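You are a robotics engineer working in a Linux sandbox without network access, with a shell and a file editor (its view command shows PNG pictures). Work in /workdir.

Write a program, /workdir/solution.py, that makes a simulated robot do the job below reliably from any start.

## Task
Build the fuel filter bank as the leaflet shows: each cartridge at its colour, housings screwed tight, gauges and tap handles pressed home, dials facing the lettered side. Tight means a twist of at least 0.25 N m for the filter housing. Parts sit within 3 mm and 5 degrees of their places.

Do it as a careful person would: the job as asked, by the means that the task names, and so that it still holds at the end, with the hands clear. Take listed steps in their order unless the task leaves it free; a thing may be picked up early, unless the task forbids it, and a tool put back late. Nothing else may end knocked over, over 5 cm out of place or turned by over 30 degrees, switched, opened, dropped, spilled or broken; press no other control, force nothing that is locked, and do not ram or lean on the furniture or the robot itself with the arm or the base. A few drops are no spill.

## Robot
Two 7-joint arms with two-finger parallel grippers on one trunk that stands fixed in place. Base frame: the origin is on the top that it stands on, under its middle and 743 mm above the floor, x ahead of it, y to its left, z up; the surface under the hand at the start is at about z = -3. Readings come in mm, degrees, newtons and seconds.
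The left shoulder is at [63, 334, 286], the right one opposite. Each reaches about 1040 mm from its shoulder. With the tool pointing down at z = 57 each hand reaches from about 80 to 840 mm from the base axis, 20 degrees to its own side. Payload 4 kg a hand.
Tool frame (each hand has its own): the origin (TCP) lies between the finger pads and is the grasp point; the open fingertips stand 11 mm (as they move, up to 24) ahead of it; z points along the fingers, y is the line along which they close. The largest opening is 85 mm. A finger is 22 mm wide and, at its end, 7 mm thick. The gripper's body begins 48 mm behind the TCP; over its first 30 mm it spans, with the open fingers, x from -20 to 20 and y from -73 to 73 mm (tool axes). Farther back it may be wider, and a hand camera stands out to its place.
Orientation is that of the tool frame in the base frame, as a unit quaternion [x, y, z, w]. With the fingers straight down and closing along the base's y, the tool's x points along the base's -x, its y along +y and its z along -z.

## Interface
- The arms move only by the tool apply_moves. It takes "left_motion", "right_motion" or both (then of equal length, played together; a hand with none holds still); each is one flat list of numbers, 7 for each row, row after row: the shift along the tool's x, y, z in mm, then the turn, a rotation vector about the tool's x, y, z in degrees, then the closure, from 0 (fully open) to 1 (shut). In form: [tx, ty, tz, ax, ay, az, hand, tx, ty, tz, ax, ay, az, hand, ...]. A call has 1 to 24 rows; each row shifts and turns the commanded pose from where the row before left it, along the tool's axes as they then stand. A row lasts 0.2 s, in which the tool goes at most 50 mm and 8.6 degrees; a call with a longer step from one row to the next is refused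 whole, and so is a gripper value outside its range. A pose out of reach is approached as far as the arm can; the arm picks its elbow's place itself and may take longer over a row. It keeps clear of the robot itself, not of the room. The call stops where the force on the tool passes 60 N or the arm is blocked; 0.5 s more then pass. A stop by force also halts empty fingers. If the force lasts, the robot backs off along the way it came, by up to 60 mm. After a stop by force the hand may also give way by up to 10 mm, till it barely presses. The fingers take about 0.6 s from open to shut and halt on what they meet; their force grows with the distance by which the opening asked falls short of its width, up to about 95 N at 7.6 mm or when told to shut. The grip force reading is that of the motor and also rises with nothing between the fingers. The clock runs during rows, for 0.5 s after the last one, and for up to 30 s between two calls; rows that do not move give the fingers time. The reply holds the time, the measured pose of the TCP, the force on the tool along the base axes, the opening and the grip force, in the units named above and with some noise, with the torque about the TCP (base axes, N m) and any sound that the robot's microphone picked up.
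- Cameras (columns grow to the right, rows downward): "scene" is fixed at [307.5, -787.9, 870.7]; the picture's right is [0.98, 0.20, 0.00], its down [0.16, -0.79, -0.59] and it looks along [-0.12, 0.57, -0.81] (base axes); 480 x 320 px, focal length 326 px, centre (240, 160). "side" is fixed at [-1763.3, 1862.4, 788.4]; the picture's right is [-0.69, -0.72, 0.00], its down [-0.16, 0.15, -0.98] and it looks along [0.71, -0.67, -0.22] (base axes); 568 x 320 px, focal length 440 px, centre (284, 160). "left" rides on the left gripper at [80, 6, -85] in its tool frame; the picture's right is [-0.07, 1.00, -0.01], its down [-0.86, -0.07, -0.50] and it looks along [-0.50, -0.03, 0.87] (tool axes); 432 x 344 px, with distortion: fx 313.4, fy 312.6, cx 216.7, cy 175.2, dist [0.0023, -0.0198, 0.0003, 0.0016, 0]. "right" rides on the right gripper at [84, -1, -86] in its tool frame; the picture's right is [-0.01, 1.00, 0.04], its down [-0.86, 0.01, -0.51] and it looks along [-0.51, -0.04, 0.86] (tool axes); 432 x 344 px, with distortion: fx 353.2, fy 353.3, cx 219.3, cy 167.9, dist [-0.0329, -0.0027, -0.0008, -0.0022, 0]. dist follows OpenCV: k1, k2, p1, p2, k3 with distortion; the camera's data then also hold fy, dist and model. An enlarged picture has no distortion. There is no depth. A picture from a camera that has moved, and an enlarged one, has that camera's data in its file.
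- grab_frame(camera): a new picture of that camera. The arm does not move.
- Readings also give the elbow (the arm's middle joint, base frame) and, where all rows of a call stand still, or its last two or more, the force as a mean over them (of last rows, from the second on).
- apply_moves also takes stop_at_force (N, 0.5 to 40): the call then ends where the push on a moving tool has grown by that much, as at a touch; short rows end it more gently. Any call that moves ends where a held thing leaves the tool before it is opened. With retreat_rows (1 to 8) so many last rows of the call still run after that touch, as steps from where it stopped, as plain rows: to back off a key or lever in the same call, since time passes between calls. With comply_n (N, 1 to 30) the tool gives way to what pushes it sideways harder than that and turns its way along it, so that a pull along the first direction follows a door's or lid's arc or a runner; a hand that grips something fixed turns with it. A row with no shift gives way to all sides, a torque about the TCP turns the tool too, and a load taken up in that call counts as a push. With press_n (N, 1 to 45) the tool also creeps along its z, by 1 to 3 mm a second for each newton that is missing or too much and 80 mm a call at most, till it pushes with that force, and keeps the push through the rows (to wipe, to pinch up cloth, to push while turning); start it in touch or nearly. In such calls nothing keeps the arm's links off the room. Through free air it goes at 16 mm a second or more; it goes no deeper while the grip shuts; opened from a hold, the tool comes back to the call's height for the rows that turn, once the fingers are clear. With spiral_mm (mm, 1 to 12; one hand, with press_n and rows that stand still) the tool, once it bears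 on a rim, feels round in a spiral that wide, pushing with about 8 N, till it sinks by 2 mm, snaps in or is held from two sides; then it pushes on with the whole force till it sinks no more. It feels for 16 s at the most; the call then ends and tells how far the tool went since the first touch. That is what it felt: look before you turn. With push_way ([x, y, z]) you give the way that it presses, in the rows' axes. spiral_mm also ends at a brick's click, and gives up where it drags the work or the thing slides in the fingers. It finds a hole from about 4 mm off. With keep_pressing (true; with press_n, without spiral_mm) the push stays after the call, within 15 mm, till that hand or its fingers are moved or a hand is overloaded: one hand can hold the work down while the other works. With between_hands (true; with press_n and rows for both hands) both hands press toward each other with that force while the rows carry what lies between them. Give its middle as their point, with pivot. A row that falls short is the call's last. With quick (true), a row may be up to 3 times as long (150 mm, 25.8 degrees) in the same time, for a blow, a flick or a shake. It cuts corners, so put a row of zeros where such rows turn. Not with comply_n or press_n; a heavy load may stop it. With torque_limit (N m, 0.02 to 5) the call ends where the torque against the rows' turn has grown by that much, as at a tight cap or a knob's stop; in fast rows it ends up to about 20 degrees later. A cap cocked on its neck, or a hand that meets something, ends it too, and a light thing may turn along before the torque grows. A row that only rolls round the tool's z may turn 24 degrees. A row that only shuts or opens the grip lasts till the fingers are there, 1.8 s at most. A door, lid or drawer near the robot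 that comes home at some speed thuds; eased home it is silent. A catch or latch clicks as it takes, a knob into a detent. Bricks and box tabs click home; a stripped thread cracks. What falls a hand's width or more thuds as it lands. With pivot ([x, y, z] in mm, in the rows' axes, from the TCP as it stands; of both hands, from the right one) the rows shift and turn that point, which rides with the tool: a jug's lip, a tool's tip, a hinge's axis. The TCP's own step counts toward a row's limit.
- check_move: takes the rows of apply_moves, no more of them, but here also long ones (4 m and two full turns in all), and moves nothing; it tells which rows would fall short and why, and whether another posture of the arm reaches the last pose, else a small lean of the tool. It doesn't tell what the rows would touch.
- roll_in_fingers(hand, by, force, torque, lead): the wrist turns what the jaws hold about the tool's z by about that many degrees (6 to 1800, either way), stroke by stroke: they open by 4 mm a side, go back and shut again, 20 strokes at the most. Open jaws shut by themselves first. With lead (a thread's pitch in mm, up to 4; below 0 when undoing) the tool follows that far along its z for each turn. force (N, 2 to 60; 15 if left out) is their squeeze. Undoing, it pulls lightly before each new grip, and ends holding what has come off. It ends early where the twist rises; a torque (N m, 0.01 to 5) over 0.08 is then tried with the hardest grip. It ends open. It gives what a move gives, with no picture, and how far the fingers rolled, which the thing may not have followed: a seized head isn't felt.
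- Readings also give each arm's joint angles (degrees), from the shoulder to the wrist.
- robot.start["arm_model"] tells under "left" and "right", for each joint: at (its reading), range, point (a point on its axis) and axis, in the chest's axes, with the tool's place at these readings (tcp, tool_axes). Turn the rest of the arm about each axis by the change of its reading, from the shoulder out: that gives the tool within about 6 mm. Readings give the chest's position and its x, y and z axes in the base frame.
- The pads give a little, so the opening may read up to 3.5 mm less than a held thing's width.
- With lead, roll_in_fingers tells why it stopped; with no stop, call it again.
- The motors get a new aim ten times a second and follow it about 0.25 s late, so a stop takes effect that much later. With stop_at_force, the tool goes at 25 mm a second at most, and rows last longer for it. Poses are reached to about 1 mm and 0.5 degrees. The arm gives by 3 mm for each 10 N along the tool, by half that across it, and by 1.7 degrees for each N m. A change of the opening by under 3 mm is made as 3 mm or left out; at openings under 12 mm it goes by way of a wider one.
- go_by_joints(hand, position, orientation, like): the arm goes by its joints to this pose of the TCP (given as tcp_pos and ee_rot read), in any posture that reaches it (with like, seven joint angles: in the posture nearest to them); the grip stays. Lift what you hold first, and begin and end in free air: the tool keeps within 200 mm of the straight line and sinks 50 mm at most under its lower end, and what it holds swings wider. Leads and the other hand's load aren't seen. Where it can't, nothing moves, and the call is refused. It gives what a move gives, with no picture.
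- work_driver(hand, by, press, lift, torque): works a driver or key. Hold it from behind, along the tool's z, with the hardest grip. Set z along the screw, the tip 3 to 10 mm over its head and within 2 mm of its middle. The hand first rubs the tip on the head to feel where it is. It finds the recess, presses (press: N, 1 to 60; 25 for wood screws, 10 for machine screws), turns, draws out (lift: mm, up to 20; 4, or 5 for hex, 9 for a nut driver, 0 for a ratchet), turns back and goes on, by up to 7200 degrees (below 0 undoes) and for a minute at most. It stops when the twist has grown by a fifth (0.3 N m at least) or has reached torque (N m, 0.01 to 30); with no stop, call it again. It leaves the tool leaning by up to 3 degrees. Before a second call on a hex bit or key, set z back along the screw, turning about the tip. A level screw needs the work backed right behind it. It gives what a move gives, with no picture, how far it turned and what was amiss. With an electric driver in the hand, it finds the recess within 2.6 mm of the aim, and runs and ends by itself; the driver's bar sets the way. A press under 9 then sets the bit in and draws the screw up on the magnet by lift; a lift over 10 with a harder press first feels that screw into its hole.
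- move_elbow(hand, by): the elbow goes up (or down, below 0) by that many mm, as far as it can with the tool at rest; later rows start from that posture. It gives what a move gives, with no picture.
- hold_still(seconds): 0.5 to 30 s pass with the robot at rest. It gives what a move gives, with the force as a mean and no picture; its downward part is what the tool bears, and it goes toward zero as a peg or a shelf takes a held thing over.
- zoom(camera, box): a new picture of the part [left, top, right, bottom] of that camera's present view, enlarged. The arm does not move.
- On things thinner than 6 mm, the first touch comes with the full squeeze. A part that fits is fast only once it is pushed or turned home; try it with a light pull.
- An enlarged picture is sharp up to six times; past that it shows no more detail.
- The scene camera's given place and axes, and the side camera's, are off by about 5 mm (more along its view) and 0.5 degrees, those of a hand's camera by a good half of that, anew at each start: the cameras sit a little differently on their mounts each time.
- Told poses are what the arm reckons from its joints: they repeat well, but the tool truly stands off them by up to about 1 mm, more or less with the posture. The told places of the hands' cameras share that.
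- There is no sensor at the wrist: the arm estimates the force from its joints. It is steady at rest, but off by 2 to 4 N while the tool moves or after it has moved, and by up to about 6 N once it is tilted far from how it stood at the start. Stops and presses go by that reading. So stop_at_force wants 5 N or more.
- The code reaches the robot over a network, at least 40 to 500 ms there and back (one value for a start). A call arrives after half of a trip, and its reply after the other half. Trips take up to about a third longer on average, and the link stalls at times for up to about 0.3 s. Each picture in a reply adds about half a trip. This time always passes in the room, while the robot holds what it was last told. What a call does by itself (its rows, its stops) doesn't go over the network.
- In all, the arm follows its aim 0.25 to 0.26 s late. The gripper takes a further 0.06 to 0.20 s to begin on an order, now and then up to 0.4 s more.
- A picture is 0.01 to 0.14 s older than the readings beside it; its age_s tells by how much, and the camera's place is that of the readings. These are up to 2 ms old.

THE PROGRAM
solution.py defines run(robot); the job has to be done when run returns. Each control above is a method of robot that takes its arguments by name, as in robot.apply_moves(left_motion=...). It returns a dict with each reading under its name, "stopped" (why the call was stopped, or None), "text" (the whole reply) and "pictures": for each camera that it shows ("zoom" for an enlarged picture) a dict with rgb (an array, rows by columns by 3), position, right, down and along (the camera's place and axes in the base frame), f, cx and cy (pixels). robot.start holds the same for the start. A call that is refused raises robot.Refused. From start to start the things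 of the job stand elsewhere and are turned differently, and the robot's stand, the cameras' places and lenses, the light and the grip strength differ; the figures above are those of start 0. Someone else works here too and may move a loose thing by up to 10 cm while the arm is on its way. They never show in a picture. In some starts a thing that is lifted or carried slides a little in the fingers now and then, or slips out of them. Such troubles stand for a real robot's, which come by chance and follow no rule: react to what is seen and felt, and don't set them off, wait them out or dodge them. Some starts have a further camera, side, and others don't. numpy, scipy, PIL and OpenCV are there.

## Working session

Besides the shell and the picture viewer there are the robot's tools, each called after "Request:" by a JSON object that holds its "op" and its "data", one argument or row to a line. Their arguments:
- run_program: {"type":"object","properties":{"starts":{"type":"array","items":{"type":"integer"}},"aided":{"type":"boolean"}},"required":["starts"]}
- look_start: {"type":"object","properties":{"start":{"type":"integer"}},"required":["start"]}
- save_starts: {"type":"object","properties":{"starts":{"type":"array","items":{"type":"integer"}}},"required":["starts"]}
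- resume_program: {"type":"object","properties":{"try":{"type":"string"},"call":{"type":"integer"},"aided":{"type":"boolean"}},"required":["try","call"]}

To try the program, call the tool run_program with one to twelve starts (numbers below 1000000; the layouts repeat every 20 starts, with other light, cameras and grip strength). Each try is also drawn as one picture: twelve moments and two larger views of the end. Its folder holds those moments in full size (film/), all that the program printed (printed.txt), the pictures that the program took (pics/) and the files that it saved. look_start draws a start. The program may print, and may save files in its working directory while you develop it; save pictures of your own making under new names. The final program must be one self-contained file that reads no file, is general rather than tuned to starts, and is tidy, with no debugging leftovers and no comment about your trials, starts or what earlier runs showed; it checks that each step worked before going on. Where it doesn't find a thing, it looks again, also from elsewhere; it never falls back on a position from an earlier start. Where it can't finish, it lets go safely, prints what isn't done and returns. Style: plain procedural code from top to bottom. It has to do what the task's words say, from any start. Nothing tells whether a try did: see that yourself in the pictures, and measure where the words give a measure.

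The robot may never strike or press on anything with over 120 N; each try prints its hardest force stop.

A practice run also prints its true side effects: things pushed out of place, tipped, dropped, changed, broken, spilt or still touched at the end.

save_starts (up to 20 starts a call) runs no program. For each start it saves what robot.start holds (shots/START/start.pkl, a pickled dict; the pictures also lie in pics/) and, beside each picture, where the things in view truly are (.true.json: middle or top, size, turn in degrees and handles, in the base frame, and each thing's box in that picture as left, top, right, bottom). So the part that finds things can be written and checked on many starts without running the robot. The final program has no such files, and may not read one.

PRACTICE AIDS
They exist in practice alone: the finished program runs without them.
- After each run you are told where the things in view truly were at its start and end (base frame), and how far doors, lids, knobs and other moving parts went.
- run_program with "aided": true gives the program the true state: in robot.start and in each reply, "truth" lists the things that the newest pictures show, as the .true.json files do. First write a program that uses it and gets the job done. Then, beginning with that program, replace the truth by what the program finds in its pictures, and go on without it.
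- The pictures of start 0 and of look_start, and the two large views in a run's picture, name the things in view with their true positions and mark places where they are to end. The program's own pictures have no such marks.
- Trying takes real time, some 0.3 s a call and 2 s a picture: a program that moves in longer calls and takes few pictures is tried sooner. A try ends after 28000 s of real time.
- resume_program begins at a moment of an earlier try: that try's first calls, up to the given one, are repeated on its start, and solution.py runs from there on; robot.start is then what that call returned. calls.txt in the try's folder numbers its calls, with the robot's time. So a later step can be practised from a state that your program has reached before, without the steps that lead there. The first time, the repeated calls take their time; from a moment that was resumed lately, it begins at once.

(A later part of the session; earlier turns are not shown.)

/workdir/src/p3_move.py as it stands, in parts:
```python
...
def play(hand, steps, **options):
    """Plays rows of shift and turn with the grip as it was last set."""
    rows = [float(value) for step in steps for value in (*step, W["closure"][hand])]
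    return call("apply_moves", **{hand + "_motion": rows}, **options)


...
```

View /workdir/runs/034_start103/film.png

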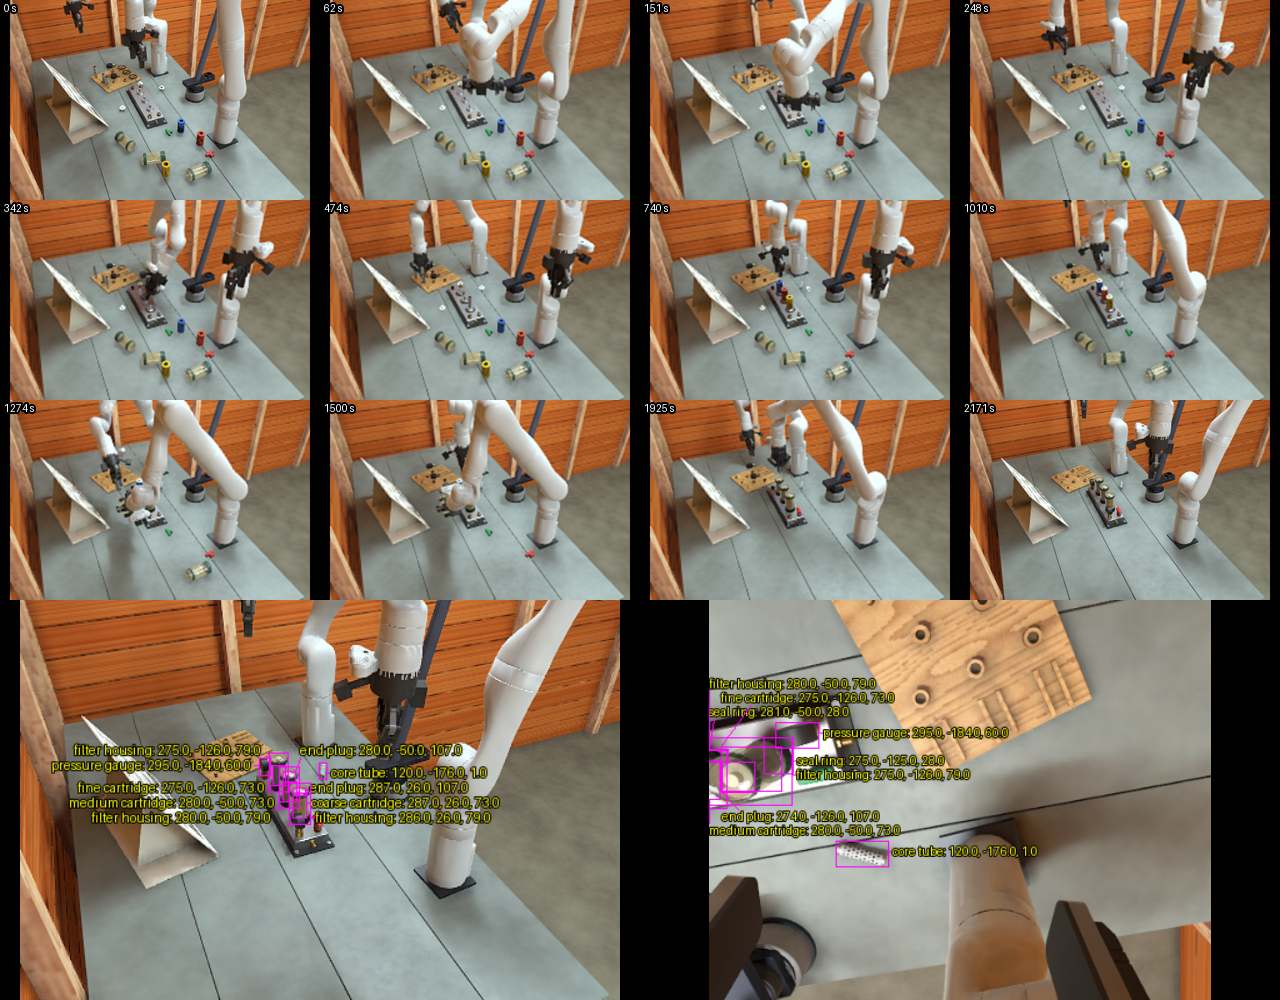

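```bash
cd /workdir && cat src/p6_hand.py
```

```text
# ---------------------------------------------------------------- picking up, handing over, putting down

# How much narrower than a part the fingers are told to be, which sets the force of the grip.
SQUEEZE = {"ring": 3, "tube": 3, "cartridge": 2.5, "plug": 4, "housing": 4, "handle": 8, "gauge": 8}


def held_pose(hand):
    return tool(hand) @ W["held"][hand]["in_hand"]


def present_hold(part):
    return dict(part["hold"], pose=inv(part["in_hand"]))


def fit_in_hand(hand, own, aside=()):
    """The held part's pose in the tool's frame, by the hand's own view and views from aside, and how well it fits."""
    part, pads = W["held"][hand], (0, 0, tip_reach(opening(hand)) - 6)
    shape = W["shapes"][part["kind"]]

    def pose_at(values):
        return nudge(part["in_hand"], values, pads)

    terms = [(shape, own, lambda values: tool_in_camera(hand) @ pose_at(values),
              placed(own["fingers"], tool_in_camera(hand)))]
    terms += [(shape, view, lambda values, at=inv(eye_of(view)) @ tool(hand): at @ shift(*values[6:]) @ pose_at(values),
               screens_in(view)) for view in aside]
    firm, slid = np.array([(1.5, 0.4, 2, 1, 3, 1, 0.4, 0.4, 0.4), (5, 0.4, 6, 1, 12, 1, 0.4, 0.4, 0.4)])
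    if part["kind"] == "ring":
        firm[:4] = slid[:4] = 4, 0.6, 3, 8
    trials = [(firm, FINE, STILL, 0), (firm, WIDE, STILL, 0.03)]
    trials += [(slid, WIDE, (off, 0, ahead, 0, tilt, 0), 0.15)
               for tilt, ahead, off in itertools.product((0, 12, -12, 25, -25), (0, 5, 11, -5), (0, 6, -6))]
    best, pose = -1, None
    for spread, reaches, guess, handicap in trials:
        if best < 0.85 - handicap:
            values, shares = fit(terms, spread, reaches, (*guess, 0, 0, 0))
            if np.mean(shares) - handicap > best:
                best, pose = np.mean(shares) - handicap, pose_at(values)
                kept = values, shares
    note("in hand", terms, *kept)
    return pose, best


def measure_in_hand(hand, also=np.zeros((0, 3)), doubtful=False):
    """Measures how the held part sits in the fingers; in doubt the other hand looks too.

    Returns the hand's own view, which also shows the further points.
    """
    part = W["held"][hand]
    pause()
    require(is_holding(hand), f"the {part['kind']} slipped out")
    corners = corners_of(shape_of(part, held_pose(hand)))
    view = look(hand, np.vstack([corners, also]), 16)
    pose, share = fit_in_hand(hand, view)
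    if doubtful or share < 0.5 or norm((pose - part["in_hand"])[:3, 3]) > (8 if part["kind"] == "ring" else 3):
        aside = view_of(corners.mean(0), 280, points=corners, margin=20, leans=(60, 72, 48),
                        bearings=heading(tool(hand)[:3, 1]) + BOTH_SIDES)
        make_room(hand, [joints(hand)], 200)
        require(is_holding(hand), f"the {part['kind']} slipped out")
        pose, share = fit_in_hand(hand, view, aside)
    require(share > 0.42, f"the {part['kind']} is not clearly seen in the fingers")
    part["in_hand"] = pose
    return view


def take(hand, part, hold):
    """Closes in on a part from where the hand waits and grips it. Backs off again if that fails."""
    waiting, goal = W["aim"][hand], part["pose"] @ hold["pose"]
    if not (feel_to(hand, goal @ shift(z=-30)) or feel_to(hand, goal)):
        settle(hand, goal)
    if apart(tool(hand), goal) < 2.5:
        if part["kind"] == "ring":
            feel_to(hand, shift(z=-2.2) @ W["aim"][hand], 1)
            glide(hand, sunk(hand, 0.4))
            log("ring depth", np.round(tool(hand)[:3, 3] - goal[:3, 3], 1))
        set_opening(hand, hold["width"] - SQUEEZE[part["kind"]])
        if is_holding(hand) and opening(hand) < hold["width"] + 3.5:
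            part.update(hold=hold, in_hand=inv(tool(hand)) @ part["pose"])
            part["in_hand"][1, 3] = inv(hold["pose"])[1, 3]
            W["held"] = {hand: part, OTHER[hand]: None}
            return
        set_opening(hand, hold["open"])
    glide_freely(hand, waiting, 15)
    raise Setback(f"the {hand} hand missed the {part['kind']}")


def clings(hand, ring):
    """Whether a ring that was let go is seen to hang on the inner finger."""
    ring = dict(ring, pose=tool(hand) @ ring["in_hand"])
    pause()
    view = look(hand, corners_of(shape_of(ring)))
    _, share = refine(ring, [view], (1, 1, 2, 5, 2, 0.01), WIDE)
    note_part("clings", ring, view, _, share)
    log("clings", round(share, 2), np.round(_[:3, 3] - ring["pose"][:3, 3], 1))
    return share > 0.55


def strip_off(hand, ring):
    """Gets a clinging ring off the finger by nudging it against a side of the bank, just above the bench."""
    if ring["done"]:
        ring["done"], ring["seat"]["part"] = False, None
    scale, grip = W["scale"], inv(ring["in_hand"])
    grip = turn(z=90 - heading(-ring["in_hand"][1, 3] * grip[:3, 1])) @ grip
    lying = [solid for part in loose_parts() if part is not ring for solid in shape_of(part)]
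    points = np.vstack([hand_skin(round(opening(hand))), skin(shape_of(ring, ring["in_hand"]))])
    for x, spin in itertools.product((0, 38, -38, 76, -76, 114, -114), (0, 180)):
        place = W["bank"] @ turn(z=spin) @ shift(x * scale, 68 * scale, (7.5 - BANK_HEIGHT) * scale)
        way = [place @ shift(0, y, z) @ grip for y, z in ((4, APPROACH), (4, 0), (-12, 0), (-12, APPROACH))]
        if clearance(place[None, :3, 3], lying, 35) < 35 or clearance(apply(way[1], points), obstacles(ring), 1) < 1:
            continue
        angles = posture_for(hand, way)
        if angles is None:
            continue
        require(travel(hand, angles, way[1:]), f"the {hand} arm has no clear way")
        if not feel_to(hand, way[1]):
            feel_to(hand, way[2], 2)
        glide_freely(hand, way[3], 15)
        ring.update(pose=place @ shift(z=-5), tried=[])
        if not clings(hand, ring):
            return
    forget(ring)


def let_go(hand, hold):
    """Opens the fingers and draws the hand back."""
    part, W["held"][hand], width = W["held"][hand], None, opening(hand)
    set_opening(hand, min(hold["open"], hold["width"] + 12))
    glide_freely(hand, tool(hand) @ shift(z=-APPROACH), 15)
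    if part and part["kind"] == "ring":
        part["in_hand"][1, 3] += np.sign(part["in_hand"][1, 3]) * (opening(hand) - width) / 2
        if clings(hand, part):
            strip_off(hand, part)
            raise Setback("the ring clung to a finger")


def wait_at(hand, angles, hold, then=()):
    """Takes an empty hand to where it waits before a hold, and opens it for that hold."""
    set_opening(hand, min(opening(hand), hold["open"] - 8))
    require(travel(hand, angles, then), f"the {hand} arm has no clear way")
    set_opening(hand, hold["open"])
    pause()


def pick_up(plan, wary):
    """Picks a part up, after checking that it still lies there; if wary, that its neighbours do too."""
    part, hand, hold = plan["part"], plan["hand"], plan["hold"]
    part["pose"] = plan["pose"]
    part["tried"].append(part["pose"] @ hold["pose"])
    wait_at(hand, plan["angles"], hold, part["tried"][-1:])
    views = [prepare(look(hand), W["leaflet"]), look(hand, corners_of(shape_of(part)))]
    if confirm(part, views) > 0.5:
        gone = vanished(views[:1], but=part) if wary else []
    else:
        gone = [part]
    for lost in gone:
        forget(lost)
    require(not gone, "a part is no longer where it was")
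    gap = hand_clearance(part["pose"] @ hold["pose"], hold, beside(part))
    require(gap > -0.5 and apart(part["pose"], plan["pose"]) < 15, "a part lies otherwise than it seemed")
    take(hand, part, hold)
    glide_freely(hand, shift(z=LIFT) @ W["aim"][hand], 15)
    measure_in_hand(hand)


def hand_over(giver):
    """Lets the other hand take the held part by its top."""
    part, taker = W["held"][giver], OTHER[giver]
    for _ in range(3):
        hold = present_hold(part)
        plan = handover_plan(giver, part, hold)
        require(plan and travel(giver, plan["angles"][giver]), "the hands cannot meet")
        measure_in_hand(giver)
        if apart(hold["pose"], inv(part["in_hand"])) < 3:
            break
    wait_at(taker, plan["angles"][taker], plan["hold"])
    require(is_holding(giver), f"the {part['kind']} slipped out")
    part["pose"] = held_pose(giver)
    pose, share = refine(part, [look(taker, corners_of(shape_of(part)))], (1, 1, 1, 1, 1, 1), WIDE)
    log("handover", round(share, 2), np.round(pose[:3, 3] - part["pose"][:3, 3], 1))
    if share > 0.5:
        part["pose"] = pose
    take(taker, part, plan["hold"])
    let_go(giver, hold)
    measure_in_hand(taker)


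def free_places(hand):
    """Joint angles from which the held part can be lowered onto free bench; between the hands comes first."""
    part, solids = W["held"][hand], obstacles()
    rests = [poses[0] for poses, _ in resting_poses(part["kind"], rare=True)]
    rest = min(rests, key=lambda pose: slant(pose @ inv(part["in_hand"])))
    spots = grid(range(150, 520, 25), W["bank"][1, 3] + np.arange(-500, 501, 25), W["bench"])
    spots = [spot for spot in spots if clearance(spot[None], solids, 75) >= 75]
    for spot in sorted(spots, key=lambda spot: norm(spot[:2] - (380, W["bank"][1, 3] / 3)))[:40]:
        for spin in (0, 45, -45, 90, -90, 135, -135, 180):
            pose = turn(z=spin) @ rest
            corners = corners_of(shape_of(part, pose))
            goal = shift(*spot - (*corners[:, :2].mean(0), corners[:, 2].min())) @ pose @ inv(part["in_hand"])
            if slant(goal) < 55 and hand_clearance(goal, part["hold"], solids) > 5:
                angles = posture_for(hand, [shift(z=APPROACH) @ goal, goal])
                if angles is not None:
                    yield angles


def put_down(hand):
    """Lowers the held part till it touches, on free bench if there is a way to some, and lets it go."""
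    part = W["held"][hand]
    for angles in itertools.islice(free_places(hand), 4):
        if travel(hand, angles):
            break
    height = corners_of(shape_of(part, held_pose(hand)))[:, 2].min() - W["bench"]
    feel_to(hand, shift(z=-height - 2) @ W["aim"][hand])
    part.update(pose=held_pose(hand), tried=[])
    let_go(hand, part["hold"])


# ---------------------------------------------------------------- fitting a part

# The push, in N, that a part gets while it is still held, and how high above its seat it may then be.
FIRST_PUSH = {"plug": 45, "handle": 32, "gauge": 32}
ENTERED = {"ring": 3, "tube": 10, "cartridge": 20, "plug": 5, "housing": 8.6, "handle": 5, "gauge": 5}
PUSH_OPENING = {"ring": 41, "cartridge": 19}
TIGHT, PITCH, STROKE = 0.5, 2.0, 45.0


def bring_over_seat(hand):
    """Carries the held part to above its seat. Returns the tool's pose at which the part would sit in the seat."""
    part = W["held"][hand]
    for _ in range(3):
        hold = present_hold(part)
        plan = seat_plan(hand, part, hold)
        require(plan and travel(hand, plan["angles"], [plan["goal"] @ hold["pose"]]), "there is no way to the seat")
        view = measure_in_hand(hand, corners_of(shape_of(part, plan["goal"])))
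        if apart(hold["pose"], inv(part["in_hand"])) < 3:
            break
    fitted = [other for other in W["parts"] if other["done"]]
    tubes = [p for p in fitted if p["kind"] == "tube" and off_seat(p["pose"], part["seat"]) < 5]
    marks = placed(scaled(BANK_EDGES, W["scale"]), W["bank"]) + [solid for p in fitted for solid in shape_of(p)]
    offset = np.zeros(3)
    for shape, screens, spread in [(marks, [], 0.7)] + [(shape_of(tube), beside(tube), 0.25) for tube in tubes]:
        term = (shape, view, lambda values: inv(eye_of(view)) @ shift(*offset + values),
                screens_in(view, placed(screens, shift(z=-1)) + shape_of(part, held_pose(hand))))
        values, (share,) = fit([term], (spread, spread, spread / 3), FINE)
        note("seat", [term], values, [share])
        offset = offset + values * (share > 0.4)
    return shift(*offset) @ plan["goal"] @ inv(part["in_hand"])


def lower(hand, goal, seat):
    """Moves down toward the goal, carefully through each mouth of the seat, till something stops the hand."""
    for mouth in seat["mouths"]:
        if feel_to(hand, shift(z=mouth + 3) @ goal):
            return
        settle(hand, shift(z=mouth + 3) @ goal)
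        if feel_to(hand, shift(z=max(-9, seat["let_go"] - mouth - 3)) @ W["aim"][hand], 1.2):
            return
    if not seat["let_go"]:
        feel_to(hand, shift(z=-1) @ goal, 3)


def insert(hand):
    """Sets the held part into its seat and lets it go."""
    part = W["held"][hand]
    kind, seat, W["snapped"] = part["kind"], part["seat"], False
    for _ in range(3):
        goal = bring_over_seat(hand)

        def height():
            return tool(hand)[2, 3] - goal[2, 3] - seat["let_go"]

        lower(hand, goal, seat)
        log("lowered", kind, np.round(tool(hand)[:3, 3] - goal[:3, 3], 1))
        pause()
        if is_holding(hand) and kind != "ring" and height() < seat["mouths"][-1] + 2:
            if height() > seat["mouths"][-1] - (2.5 if kind in ("plug", "housing") else 5) * W["scale"]:
                press(hand, 12, spiral_mm=3)
            if kind in FIRST_PUSH or height() > ENTERED[kind] * W["scale"]:
                press(hand, FIRST_PUSH.get(kind, 6))
            log("pushed", kind, np.round(tool(hand)[:3, 3] - goal[:3, 3], 1))
        if height() < ENTERED[kind] * W["scale"] or not is_holding(hand):
            leave_on_seat(part)
            return let_go(hand, part["hold"])
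        glide_freely(hand, shift(z=seat["mouths"][0] + WAITING) @ goal, 15)
        measure_in_hand(hand, doubtful=True)
    raise Setback(f"the {kind} does not go into its seat")


def off_seat(pose, seat):
    return norm((pose - seat["pose"])[:2, 3])


def leave_on_seat(part):
    part.update(pose=part["seat"]["pose"], done=True)
    part["seat"]["part"] = part


def find_on_seat(part, view):
    """The pose in which a view shows the part on its seat, or a little above it; or None."""
    starts, tilt = [shift(z=up) for up in (0, 6)], 1
    if part["kind"] == "ring":
        starts, tilt = starts + [shift(z=7) @ turn(x, y) for x in (-8, 8) for y in (-8, 8)] + [shift(z=11)], 5
    results = [refine(part, [view], (0.7, 0.7, 3, tilt, tilt, 2), (12,) + FINE, part["pose"] @ start)
               for start in starts]
    pose, share = max(results, key=lambda result: result[1])
    note_part("on seat", part, view, pose, share)
    log("on seat", part["kind"], np.round(pose[:3, 3] - part["pose"][:3, 3], 1), np.round(turn_of(inv(part["pose"]) @ pose), 1), round(share, 2))
    return pose if share > 0.55 and off_seat(pose, part["seat"]) < 4 else None


def check_seat(part):
    """Where the part is seen on its seat, from where the nearest hand stands or else from two sides; or None."""
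    corners = corners_of(shape_of(part))
    hand = min(HANDS, key=lambda hand: norm(tool(hand)[:3, 3] - middle_of(part)))
    pause()
    pose = find_on_seat(part, look(hand, corners, 15))
    for bearings in ((180, 135, 225), (0, 45, 315, 90, 270)):
        if pose is None:
            for view in view_of(middle_of(part), 320, points=corners, leans=(22, 12), bearings=bearings):
                pose = find_on_seat(part, view)
    return pose


def unseat(part):
    """Notes that a part is not on its seat: it is loose if it is seen perched near the mouth, and else lost."""
    seat, views = part["seat"], []
    seat["part"] = None
    part.update(done=False, tried=[], pose=shift(z=seat["mouths"][0]) @ seat["pose"])
    for bearings in ((90, 135, 45), (270, 225, 315)):
        views += view_of(middle_of(part), 320, points=corners_of(shape_of(part)), margin=25, leans=(25, 15),
                         bearings=bearings)
    results = [refine(part, views, (4, 4, 3, 6, 6, 6), WIDE, shift(x, y, z) @ part["pose"])
               for x, y, z in itertools.product(range(-9, 10, 6), range(-9, 10, 6), (0, -6)) if views]
    pose, share = max(results, key=lambda result: result[1], default=(None, 0))
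    log("perched", share)
    if share > 0.6:
        part["pose"] = pose
    else:
        forget(part)


def come_over(part, holds):
    """Brings a hand over a part that is on its seat. Returns the hand, the handiest of the holds and its pose."""
    options = []
    for hand, hold in itertools.product(HANDS, holds):
        plan = seat_plan(hand, part, hold)
        if plan:
            cost = plan["cost"] + 18 * abs(hold["tilt"]) + 0.1 * norm(tool(hand)[:3, 3] - middle_of(part))
            options.append((cost, plan, hand, hold))
    require(options, f"no hand reaches the top of the {part['kind']}")
    _, plan, hand, hold = min(options, key=lambda option: option[0])
    wait_at(hand, plan["angles"], hold, [plan["goal"] @ hold["pose"]])
    return hand, hold, plan["goal"] @ hold["pose"]


def wipe_boss(hand, goal, width):
    """Wipes the fingertips outward over the top of a boss, which draws a ring off its rim."""
    set_opening(hand, width - 12)
    feel_to(hand, goal, 2)
    log("wipe", np.round(tool(hand)[:3, 3] - goal[:3, 3], 1))
    glide(hand, sunk(hand, 2.2))
    set_opening(hand, width)


def push_down(part, newtons, **wishes):
    """Pushes on a part's top with the fingertips. Returns how far above its seat the part is then felt to be."""
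    width = PUSH_OPENING.get(part["kind"], 0) * W["scale"]
    hand, _, goal = come_over(part, [dict(hold, **wishes) for hold in pushing_holds(part["kind"], width)])
    if not feel_to(hand, shift(z=22 if width else 10) @ goal):
        if part["kind"] == "ring":
            wipe_boss(hand, goal, width)
        feel_to(hand, shift(z=-6) @ goal, 2)
    log("touched", part["kind"], np.round(tool(hand)[:3, 3] - goal[:3, 3], 1))
    if newtons > 8 and tool(hand)[2, 3] > goal[2, 3] - 3:
        press(hand, min(newtons, 45))
        if newtons > 45:
            glide(hand, shift(z=0.3 * (45 - newtons)) @ W["aim"][hand], 0.5)
    height = tool(hand)[2, 3] - goal[2, 3]
    log("felt", part["kind"], np.round(tool(hand)[:3, 3] - goal[:3, 3], 1))
    if width:
        glide(hand, tool(hand))
        set_opening(hand, width + 14)
    glide_freely(hand, shift(z=height + APPROACH) @ goal, 15)
    return height


def roll(hand, hold, by, torque):
    """Turns a housing with an upright hand. Tells whether the twist rose to the torque."""
    for _ in range(4 if by > 0 else 1):
        stopped = call("roll_in_fingers", hand=hand, by=by, force=20 if by > 0 else 40, torque=torque,
                       lead=float(PITCH * np.sign(by)))["stopped"]
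        if stopped:
            break
    W["aim"][hand], W["closure"][hand] = tool(hand), 1 - opening(hand) / FULL_OPENING
    set_opening(hand, hold["open"])
    return "torque asked for" in (stopped or "")


def wind(hand, hold, by, torque):
    """Turns a housing with a leaning hand, which swings round it in strokes. Tells whether the twist rose so far."""
    housing, way = W["aim"][hand] @ inv(hold["pose"]), np.sign(by)
    for turned in np.arange(0, 1.5 * by, way * STROKE):
        level = shift(z=-PITCH * turned / 360) @ housing
        set_opening(hand, hold["open"])
        glide_freely(hand, level @ turn(z=way * STROKE / 2) @ hold["pose"])
        set_opening(hand, hold["width"] - 8)
        stopped = glide(hand, level @ shift(z=-way * 0.5) @ turn(z=-way * STROKE / 2) @ hold["pose"], spin=2,
                        torque_limit=torque)
        log("wind", turned, stopped, W["now"][hand + "_ft_torque"], W["now"][hand + "_ft_force"])
        if stopped:
            break
    set_opening(hand, hold["open"])
    return "torque" in (stopped or "")


def screw_down(part, undo_first):
    """Turns a housing that sits on its thread. Tells whether the twist rose to the tight torque."""
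    holds = [hold for hold in top_holds("housing", 12) if hold["spin"] == 0 and abs(hold["tilt"]) <= 12]
    hand, hold, goal = come_over(part, holds)
    require(not feel_to(hand, shift(z=50) @ goal), "something is in the way above the housing")
    pause()
    pose = find_on_seat(part, look(hand, corners_of(shape_of(part)), 15))
    goal = shift(*((0, 0) if pose is None else (pose - part["pose"])[:2, 3]), 6.5) @ goal
    require(not feel_to(hand, goal), "the fingers do not pass the housing")
    settle(hand, goal)
    twist = wind if hold["tilt"] else roll
    if undo_first:
        twist(hand, hold, -540, 0.9)
    set_opening(hand, hold["width"] - SQUEEZE["housing"])
    press(hand, 8)
    tight = twist(hand, hold, 1440, TIGHT)
    let_go(hand, hold)
    return tight


def secure(part):
    """Checks that a part is on its seat, and presses or screws it home."""
    kind = part["kind"]
    pose = check_seat(part)
    for spin in (0, 90, 45, 135) if kind in ("ring", "tube", "cartridge") else ():
        if pose is None or pose[2, 3] > part["pose"][2, 3] + 2:
            if pose is not None and kind == "ring":
                spin = heading(pose[:3, 2] @ part["pose"][:3, :3]) + 90
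            push_down(part, 10, best_turn=spin)
            pose = check_seat(part)
    if pose is None:
        unseat(part)
        raise Setback(f"the {kind} is not on its seat")
    if kind == "housing":
        home = any(screw_down(part, undo_first) and push_down(part, 8) < 2 for undo_first in (False, True))
    elif kind in FIRST_PUSH:
        home = (push_down(part, 45) < 1.2 and (kind == "plug" or W["snapped"])) or push_down(part, 54) < 2
    else:
        home = pose[2, 3] < part["pose"][2, 3] + 3
    require(home, f"the {kind} is not home")
```

```bash
cd /workdir && awk '$2>440 && $2<700' runs/034_start103/calls.txt | tr '\n' ';' | sed 's/apply_moves/am/g; s/ s / /g'; echo; ls runs/034_start103/pics | grep png | sed -n 60,130p | tr '\n' ' '
```

```text
221 440.3 go_by_joints;222 441.5 hold_still;223 441.7 zoom;224 444.0 am;225 444.9 am;226 446.2 hold_still;227 448.5 am;228 450.2 am;229 451.4 hold_still;230 452.7 am;231 454.2 am;232 455.4 hold_still;233 455.6 zoom;234 457.9 am;235 461.5 go_by_joints;236 462.6 am;237 463.9 hold_still;238 464.1 grab_frame;239 464.5 zoom;240 466.6 am;241 468.7 am;242 469.6 am;243 470.9 hold_still;244 471.8 am;245 473.0 hold_still;246 474.2 am;247 476.3 am;248 477.5 hold_still;249 477.7 zoom;250 481.2 go_by_joints;251 482.4 hold_still;252 482.6 zoom;253 485.0 am;254 486.0 am;255 487.2 hold_still;256 489.5 am;257 491.3 am;258 492.5 hold_still;259 493.6 am;260 495.1 am;261 496.3 hold_still;262 496.5 zoom;263 498.2 am;264 502.2 go_by_joints;265 503.3 am;266 504.5 hold_still;267 504.7 grab_frame;268 505.1 zoom;269 507.2 am;270 509.3 am;271 510.2 am;272 511.4 hold_still;273 512.4 am;274 513.6 hold_still;275 514.9 am;276 517.0 am;277 518.2 hold_still;278 518.4 zoom;279 522.6 go_by_joints;280 523.8 hold_still;281 524.0 zoom;282 526.4 am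;283 527.3 am;284 528.5 hold_still;285 530.8 am;286 532.5 am;287 533.7 hold_still;288 534.8 am;289 536.3 am;290 537.5 hold_still;291 537.7 zoom;292 541.9 go_by_joints;293 543.2 am;294 544.5 hold_still;295 544.7 grab_frame;296 545.1 zoom;297 547.2 am;298 549.3 am;299 550.2 am;300 551.4 hold_still;301 552.4 am;302 553.6 hold_still;303 554.9 am;304 557.0 am;305 558.2 hold_still;306 558.4 zoom;307 568.9 go_by_joints;308 570.2 am;309 571.4 hold_still;310 571.6 zoom;311 575.6 go_by_joints;312 579.1 go_by_joints;313 583.2 go_by_joints;314 584.4 hold_still;315 584.6 zoom;316 586.9 am;317 588.3 am;318 589.5 hold_still;319 591.8 am;320 596.7 am;321 597.9 hold_still;322 599.1 am;323 600.6 am;324 601.8 hold_still;325 602.0 zoom;326 603.7 am;327 607.0 go_by_joints;328 610.1 go_by_joints;329 616.9 go_by_joints;330 623.4 go_by_joints;331 624.9 am;332 626.1 hold_still;333 626.4 grab_frame;334 626.8 zoom;335 628.9 am;336 630.8 am;337 631.7 am;338 632.9 hold_still;339 634.0 am;340 636.1 am;341 637.3 hold_still;342 637.5 zoom;343 641.3 go_by_joints;344 642.5 hold_still;345 642.7 zoom;346 645.1 am;347 646.0 am;348 647.2 hold_still;349 648.1 am;350 649.3 hold_still;351 651.6 am;352 656.5 am;353 657.7 hold_still;354 659.3 am;355 661.0 am;356 662.2 hold_still;357 662.4 zoom;358 664.2 am;359 666.1 go_by_joints;360 669.0 go_by_joints;361 670.1 am;362 671.3 hold_still;363 671.5 grab_frame;364 671.9 zoom;365 674.0 am;366 675.9 am;367 676.9 am;368 678.1 hold_still;369 679.6 am;370 681.7 am;371 682.9 hold_still;372 683.1 zoom;373 686.3 go_by_joints;374 688.1 go_by_joints;375 689.3 hold_still;376 689.5 zoom;377 691.9 am;378 692.8 am;379 694.0 hold_still;380 696.3 am;381 697.6 am;382 698.8 hold_still;
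130_zoom.png 137_right.png 138_zoom.png 148_zoom.png 152_zoom.png 161_zoom.png 164_zoom.png 169_right.png 170_zoom.png 181_zoom.png 184_zoom.png 194_zoom.png 196_zoom.png 205_left.png 206_zoom.png 217_zoom.png 220_zoom.png 230_zoom.png 232_zoom.png 236_right.png 237_zoom.png 248_zoom.png 253_zoom.png 264_zoom.png 269_right.png 270_zoom.png 281_zoom.png 284_zoom.png 294_zoom.png 300_right.png 301_zoom.png 311_zoom.png 314_zoom.png 325_zoom.png 329_left.png 330_zoom.png 340_zoom.png 345_zoom.png 350_zoom.png 361_zoom.png 369_right.png 370_zoom.png 379_zoom.png 382_zoom.png 394_zoom.png 401_right.png 402_zoom.png 410_zoom.png 414_zoom.png 425_zoom.png 430_zoom.png 435_zoom.png 445_zoom.png 454_left.png 455_zoom.png 463_right.png 466_right.png 475_left.png 476_zoom.png 486_zoom.png 490_zoom.png 505_zoom.png 518_left.png 519_zoom.png 529_zoom.png 532_zoom.png 546_zoom.png 559_left.png 560_zoom.png 573_zoom.png 578_zoom.png 
```

```bash
cd /workdir && cat dev/mont.py; ls runs/034_start103/pics | grep png | tr '\n' ' '; grep -n "zoom\|grab" runs/034_start103/calls.txt | awk '{print $1,$2}' | head -120 | tr '\n' ';'
```

```text
import sys
from PIL import Image, ImageDraw
# mont.py out cols scale rot files...
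out,cols,sc,rot=sys.argv[1],int(sys.argv[2]),float(sys.argv[3]),int(sys.argv[4])
fs=sys.argv[5:]
ims=[Image.open(f).convert('RGB').rotate(rot,expand=True) for f in fs]
ims=[i.resize((int(i.width*sc),int(i.height*sc)),Image.LANCZOS) for i in ims]
w=max(i.width for i in ims);h=max(i.height for i in ims)
W=Image.new('RGB',(w*cols,h*((len(ims)+cols-1)//cols)))
for k,i in enumerate(ims):
    ImageDraw.Draw(i).text((2,2),fs[k].split('/')[-1][:-4],fill=(255,255,0))
    W.paste(i,((k%cols)*w,(k//cols)*h))
W.save(out)
000_left.png 000_right.png 000_scene.png 000_side.png 002_left.png 003_zoom.png 004_zoom.png 007_right.png 008_zoom.png 009_zoom.png 015_right.png 019_right.png 022_right.png 026_left.png 030_left.png 033_left.png 037_left.png 041_left.png 044_left.png 048_right.png 051_right.png 055_right.png 059_right.png 062_right.png 066_right.png 070_left.png 074_left.png 077_left.png 082_left.png 083_zoom.png 084_zoom.png 089_left.png 090_zoom.png 091_zoom.png 099_right.png 1005_zoom.png 100_zoom.png 1011_zoom.png 101_zoom.png 1026_zoom.png 1039_right.png 1040_zoom.png 1048_zoom.png 1053_zoom.png 1057_zoom.png 105_right.png 1066_zoom.png 106_zoom.png 1072_zoom.png 1076_zoom.png 107_zoom.png 1080_zoom.png 1097_zoom.png 111_zoom.png 114_zoom.png 117_zoom.png 120_zoom.png 124_zoom.png 127_zoom.png 130_zoom.png 137_right.png 138_zoom.png 148_zoom.png 152_zoom.png 161_zoom.png 164_zoom.png 169_right.png 170_zoom.png 181_zoom.png 184_zoom.png 194_zoom.png 196_zoom.png 205_left.png 206_zoom.png 217_zoom.png 220_zoom.png 230_zoom.png 232_zoom.png 236_right.png 237_zoom.png 248_zoom.png 253_zoom.png 264_zoom.png 269_right.png 270_zoom.png 281_zoom.png 284_zoom.png 294_zoom.png 300_right.png 301_zoom.png 311_zoom.png 314_zoom.png 325_zoom.png 329_left.png 330_zoom.png 340_zoom.png 345_zoom.png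 350_zoom.png 361_zoom.png 369_right.png 370_zoom.png 379_zoom.png 382_zoom.png 394_zoom.png 401_right.png 402_zoom.png 410_zoom.png 414_zoom.png 425_zoom.png 430_zoom.png 435_zoom.png 445_zoom.png 454_left.png 455_zoom.png 463_right.png 466_right.png 475_left.png 476_zoom.png 486_zoom.png 490_zoom.png 505_zoom.png 518_left.png 519_zoom.png 529_zoom.png 532_zoom.png 546_zoom.png 559_left.png 560_zoom.png 573_zoom.png 578_zoom.png 591_zoom.png 610_right.png 611_zoom.png 619_zoom.png 622_zoom.png 626_zoom.png 636_zoom.png 641_zoom.png 657_zoom.png 665_zoom.png 688_left.png 689_zoom.png 699_zoom.png 702_zoom.png 708_zoom.png 721_zoom.png 726_zoom.png 748_zoom.png 756_zoom.png 777_left.png 778_zoom.png 790_zoom.png 794_zoom.png 799_zoom.png 808_zoom.png 813_zoom.png 827_zoom.png 834_zoom.png 855_left.png 856_zoom.png 864_zoom.png 867_zoom.png 872_zoom.png 882_zoom.png 888_zoom.png 899_zoom.png 912_right.png 913_zoom.png 923_zoom.png 928_zoom.png 931_zoom.png 936_zoom.png 945_zoom.png 950_zoom.png 962_zoom.png 977_right.png 978_zoom.png 986_zoom.png 992_zoom.png 996_zoom.png 2:2 1.0;3:3 1.4;4:4 1.7;6:6 15.5;7:7 15.8;8:8 16.1;12:12 45.4;15:15 49.5;18:18 53.0;21:21 57.8;24:24 62.5;27:27 66.0;30:30 71.3;33:33 75.2;36:36 78.7;39:39 113.6;42:42 117.5;45:45 121.1;48:48 126.2;51:51 129.9;54:54 133.6;58:58 140.1;61:61 143.8;64:64 147.3;68:68 155.7;69:69 156.0;70:70 156.3;74:74 169.3;75:75 169.7;76:76 170.0;82:82 185.4;83:83 185.8;84:84 186.1;87:87 197.8;88:88 198.2;89:89 198.6;92:92 235.6;95:95 239.5;98:98 243.0;101:101 246.0;104:104 249.4;107:107 252.4;110:110 257.8;115:115 275.5;116:116 275.9;126:126 289.1;129:129 293.4;138:138 306.4;140:140 308.0;145:145 316.2;146:146 316.6;156:156 330.1;159:159 334.2;168:168 347.2;170:170 348.8;178:178 369.9;179:179 370.4;189:189 383.6;192:192 391.8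;201:201 404.9;203:203 406.4;207:207 415.3;208:208 415.7;218:218 428.9;223:223 441.7;233:233 455.6;238:238 464.1;239:239 464.5;249:249 477.7;252:252 482.6;262:262 496.5;267:267 504.7;268:268 505.1;278:278 518.4;281:281 524.0;291:291 537.7;295:295 544.7;296:296 545.1;306:306 558.4;310:310 571.6;315:315 584.6;325:325 602.0;333:333 626.4;334:334 626.8;342:342 637.5;345:345 642.7;357:357 662.4;363:363 671.5;364:364 671.9;372:372 683.1;376:376 689.5;386:386 703.5;391:391 712.0;396:396 719.8;406:406 737.6;414:414 755.0;415:415 755.4;422:422 779.1;425:425 797.2;433:433 821.7;434:434 822.1;444:444 836.4;448:448 844.7;462:462 865.0;475:475 887.9;476:476 888.3;486:486 902.7;489:489 908.9;502:502 928.8;515:515 950.8;516:516 951.2;528:528 966.6;533:533 975.2;546:546 994.3;564:564 1031.5;565:565 1031.9;573:573 1044.7;576:576 1052.4;580:580 1061.5;589:589 1073.2;
```

```bash
cd /workdir && P=runs/034_start103/pics; python3 dev/mont.py v/m.png 6 0.5 0 $(for n in 253_zoom 264_zoom 284_zoom 294_zoom 311_zoom 314_zoom 325_zoom 340_zoom 345_zoom 350_zoom 361_zoom 379_zoom 382_zoom 394_zoom 410_zoom 414_zoom 425_zoom 430_zoom 435_zoom 445_zoom 454_left 455_zoom 463_right 466_right; do echo $P/$n.png; done)
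```

```text
(no output)
```

View /workdir/v/m.png

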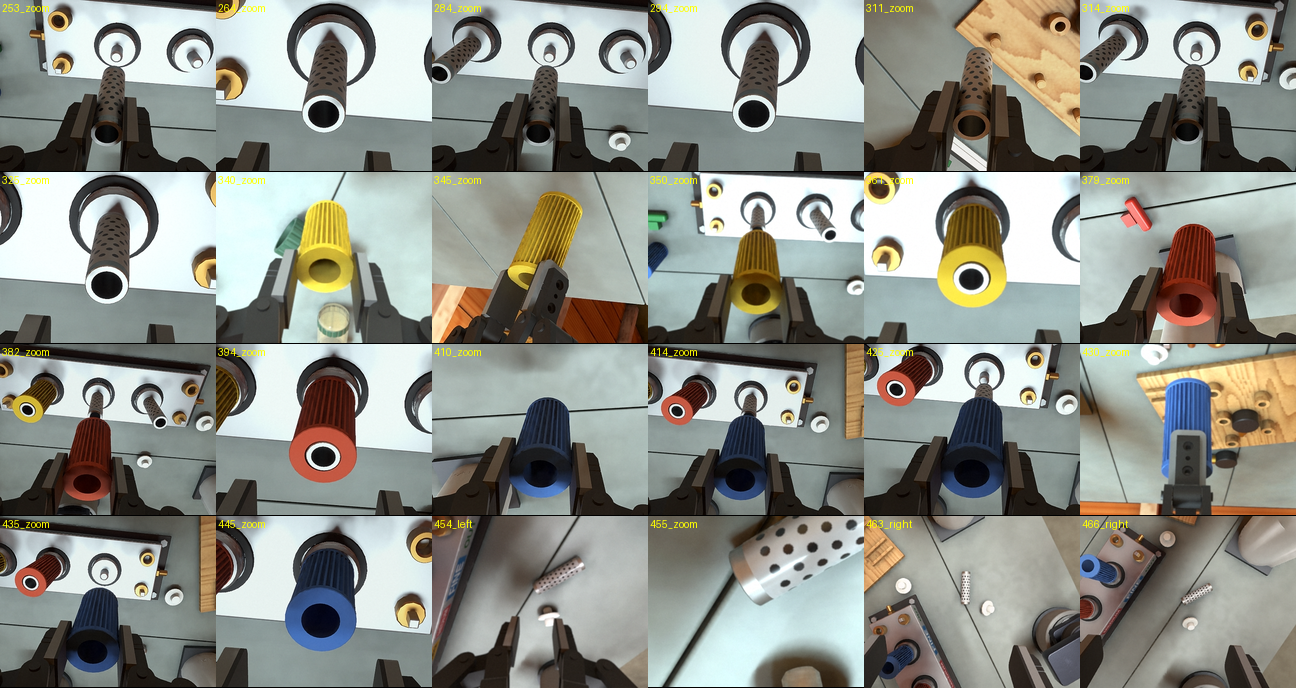

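```bash
cd /workdir && P=runs/034_start103/pics; python3 dev/mont.py v/m.png 3 1 0 $(for n in 382_zoom 410_zoom 414_zoom 425_zoom 430_zoom 435_zoom; do echo $P/$n.png; done); sed -n 372,408p runs/034_start103/calls.txt | tr '\n' ';'; cat src/p1_shapes.py
```

```text
372 683.1 s zoom;373 686.3 s go_by_joints;374 688.1 s go_by_joints;375 689.3 s hold_still;376 689.5 s zoom;377 691.9 s apply_moves;378 692.8 s apply_moves;379 694.0 s hold_still;380 696.3 s apply_moves;381 697.6 s apply_moves;382 698.8 s hold_still;383 700.8 s apply_moves;384 702.1 s apply_moves;385 703.3 s hold_still;386 703.5 s zoom;387 706.5 s go_by_joints;388 709.2 s go_by_joints;389 710.6 s apply_moves;390 711.8 s hold_still;391 712.0 s zoom;392 714.7 s go_by_joints;393 717.3 s go_by_joints;394 718.3 s go_by_joints;395 719.5 s hold_still;396 719.8 s zoom;397 722.2 s apply_moves;398 723.1 s apply_moves;399 724.3 s hold_still;400 726.6 s apply_moves;401 731.5 s apply_moves;402 732.7 s hold_still;403 734.4 s apply_moves;404 736.1 s apply_moves;405 737.4 s hold_still;406 737.6 s zoom;407 739.7 s apply_moves;408 743.1 s go_by_joints;# ---------------------------------------------------------------- the things of the job, at scale 1
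# A part's frame has its origin under its foot and z up, as it sits on the bank. The bank's frame lies in the
# middle of its top face, with x from IN to OUT and y away from the lettered side.

def rounded_bar(centre, half, radius):
    bar = block(centre, half)
    ways = unit(np.array([w for w in itertools.product((0, 1, 2), repeat=3) if max(w) == 2], float))
    bar["corners"] = np.vstack([(bar["half"] - radius + radius * ways) * side for side in np.sign(bar["corners"])])
    return bar


SHAPES = {
    "ring": [rod(24.5, 0, 3.6), lathe([(3.6, 19.85)])],
    "tube": [lathe([(0, 7.9), (0.8, 8.5), (64.7, 8.5), (65.5, 7.9)]), lathe([(65.5, 6.05)]), lathe([(0, 6.05)])],
    "cartridge": [rod(16.35, 0, 65.5), lathe([(65.5, 8.9)]), lathe([(0, 8.9)])],
    "plug": [lathe([(0, 4.4), (2, 5.8), (11.2, 5.8)]), rod(15.3, 11.2, 14.9),
             lathe([(14.9, 7), (24.3, 7), (25.3, 6)])],
    "housing": [rod(24, 0, 16.2), rod(23.3, 16.2, 78.5), rod(24, 78.5, 91),
                lathe([(91, 23.3), (94.5, 23.3), (97.4, 22.1), (98.6, 19.2)])],
    "handle": [block((0, 0, 6.65), (7.5, 7.5, 6.65)), rounded_bar((0, 0, 19.1), (21.25, 7.25, 6), 3.45)],
    "gauge": [lathe([(0, 3.35), (2.05, 4.6), (13.7, 4.6)]), rod(7.9, 13.7, 23.3),
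              lathe([(-9.1, 18.3), (-8.7, 19.45), (8.1, 19.45), (8.7, 18.85)], shift(z=41.7) @ turn(x=90))],
}

STATIONS = [shift(76.35 * i) for i in (-1, 0, 1)]
TAPS = [shift(133.2 * i, -24.2) for i in (-1, 1)]
SOCKETS = [shift(133.2 * i, 24.2) for i in (-1, 1)]
BANK_HEIGHT, BOSS_HEIGHT, TAP_HEIGHT, SOCKET_HEIGHT = 33.6, 14.1, 10.3, 14.9

BANK_PLATES = [block((0, 0, -31.5), (163.4, 54, 2.1)), block((0, 0, -0.5), (152.3, 43.5, 0.5))]
FITTINGS = (BANK_PLATES[:1]
            + [lathe([(BOSS_HEIGHT, 5.65), (31.6, 5.65), (33, 3.95)], at) for at in STATIONS]
            + [rod(9.75, 0, SOCKET_HEIGHT, at) for at in SOCKETS]
            + [rod(9.9, 0, TAP_HEIGHT, at) for at in TAPS]
            + [block((0, 0, 16.55), (2.9, 2.9, 6.25), at) for at in TAPS])
BANK_EDGES = (FITTINGS + BANK_PLATES[1:]
              + [lathe([rim], at) for at in STATIONS for rim in ((BOSS_HEIGHT, 17.95), (33, 3.95))])
BANK = ([block((0, 0, -15), (152.3, 43.5, 15))] + FITTINGS + [rod(7, -176, 176, shift(z=-15) @ turn(y=90))]
        + [rod(19.2, 0, BOSS_HEIGHT, at) for at in STATIONS])

# The tray's frame lies in the middle of its top, with the ring rails toward -y.
TRAY_HEIGHT, RAIL_HEIGHT = 8.8, 7.9
TRAY = ([block((0, 0, -TRAY_HEIGHT / 2), (106.5, 116, TRAY_HEIGHT / 2))]
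        + [rod(9.7, 0, 14.6, shift(70.7 * i, -26.2)) for i in (-1, 0, 1)]
        + [rod(9.5, 0, 16.6, shift(37.8 * i, 32.2)) for i in (-1, 1)]
        + [rod(5.7, 0, 17, shift(70.7 * i, 93.7)) for i in (-1, 0, 1)]
        + [block((70.7 * i + 11.5 * j, -85.7, RAIL_HEIGHT / 2), (2.6, 29.6, RAIL_HEIGHT / 2))
           for i in (-1, 0, 1) for j in (-1, 1)])

# The leaflet's frame lies on the bench under the middle of its lower edge, and it leans back toward +y.
LEAFLET = [block((0, 141, -1), (195, 141, 1), turn(x=60)), block((0, 141, -1), (225, 141, 1), turn(x=60)),
           block((0, 110, 50), (225, 50, 50))]

# The robot's fixed parts: the foot, bracket and pole of its head, and the columns of the arms.
SHOULDERS = {"left": np.array([60.0, 330.0, 286.0]), "right": np.array([60.0, -330.0, 286.0])}
STAND = ([rod(57, -10, 90), block((-10, 0, 105), (100, 37, 27)),
          rod(27, 0, 1100, frame((3, 0, 105), (-0.22, -0.02, 1), (1, 0, 0)))]
         + [rod(57, -10, 335, shift(*at[:2])) for at in SHOULDERS.values()]
         + [block((*at[:2], -4), (54, 54, 8)) for at in SHOULDERS.values()])


# ---------------------------------------------------------------- the hand, in the tool's frame

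FULL_OPENING = 85.2


def tip_reach(width):
    """How far the fingertips stand ahead of the TCP: the fingers swing forward as they shut."""
    return np.sqrt(57.15 ** 2 - (width / 2 - 5.5) ** 2) - 32.5


def hand_shape(width):
    tip, gap = tip_reach(width), width / 2
    shape = [rod(38, -310, -100), block((0, 0, -75), (20, 42, 27)), block((-45, 0, -102), (12, 18, 19)),
             block((65, 0, -112), (32, 8, 16)), block((86, 0, -97), (18, 20, 19)), block((55, 0, -155), (26, 47, 14))]
    for side in (-1, 1):
        shape += [block((0, side * (gap + 3.4), tip - 20), (11, 3.4, 18)),
                  block((0, side * (gap + 3.4), tip - 2), (8.5, 3.4, 2)),
                  block((0, side * (gap + 10), tip - 23), (8, 3.4, 16.5)),
                  block((0, side * (gap + 16), tip - 50), (19.5, 16, 12)),
                  block((0, side * (gap / 5 + 45), tip - 82), (14, 20, 22))]
    return shape


def pad_edges():
    """The outlines of the fully open pads, and the seams between their rubber and metal."""
    a = np.radians(np.arange(0, 91, 15))
    face = [(side * x, z) for side in (-1, 1)
            for x, z in [(10.9, -25.7), *zip(6.3 + 4.6 * np.cos(a), 6.4 + 4.6 * np.sin(a))]]
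    edges = []
    for side in (-1, 1):
        for corners in ([(x, side * y, z) for x, z in face for y in (42.6, 49.26)],
                        [(10.9, side * 44.18, z) for z in (-24.7, 7)]):
            edges.append(dict(block((0, 0, 0), (0, 0, 0)), corners=np.array(corners)))
    return edges


def skin(shape):
    """Points spread over the surface of a shape."""
    points = []
    for solid in shape:
        half = solid["half"]
        mesh = np.array(list(itertools.product(
            *[np.linspace(-1, 1, 2 + int(2 * h / np.clip(half.min() + 4, 8, 20))) for h in half])))
        mesh = mesh[np.abs(mesh).max(1) == 1]
        if solid["round"]:
            mesh[:, :2] = unit(mesh[:, :2]) * np.abs(mesh[:, :2]).max(1)[:, None]
        points.append(apply(solid["pose"], mesh * half))
    return np.vstack(points)


@functools.cache
def hand_skin(width):
    return skin(hand_shape(width))


def clearance(points, solids, limit):
    """The least distance between the points and the solids, counted up to limit."""
    if not solids:
        return limit
    poses, halves = np.array([s["pose"] for s in solids]), np.array([s["half"] for s in solids])
    extents = (np.abs(poses[:, :3, :3]) * halves[:, None]).sum(2)
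    gaps = np.maximum(points.min(0) - poses[:, :3, 3], poses[:, :3, 3] - points.max(0)) - extents
    return min([limit] + [distance(solids[i], points).min() for i in np.flatnonzero(gaps.max(1) < limit)])


def shape_of(part, pose=None):
    return placed(W["shapes"][part["kind"]], part["pose"] if pose is None else pose)


def obstacles(but=None):
    """All that stands on the bench, except one part and what the hands hold."""
    parts = [p for p in W["parts"] if p is not but and all(p is not held for held in W["held"].values())]
    return STAND + W["fixtures"] + W["tray"] + [solid for part in parts for solid in shape_of(part)]
```

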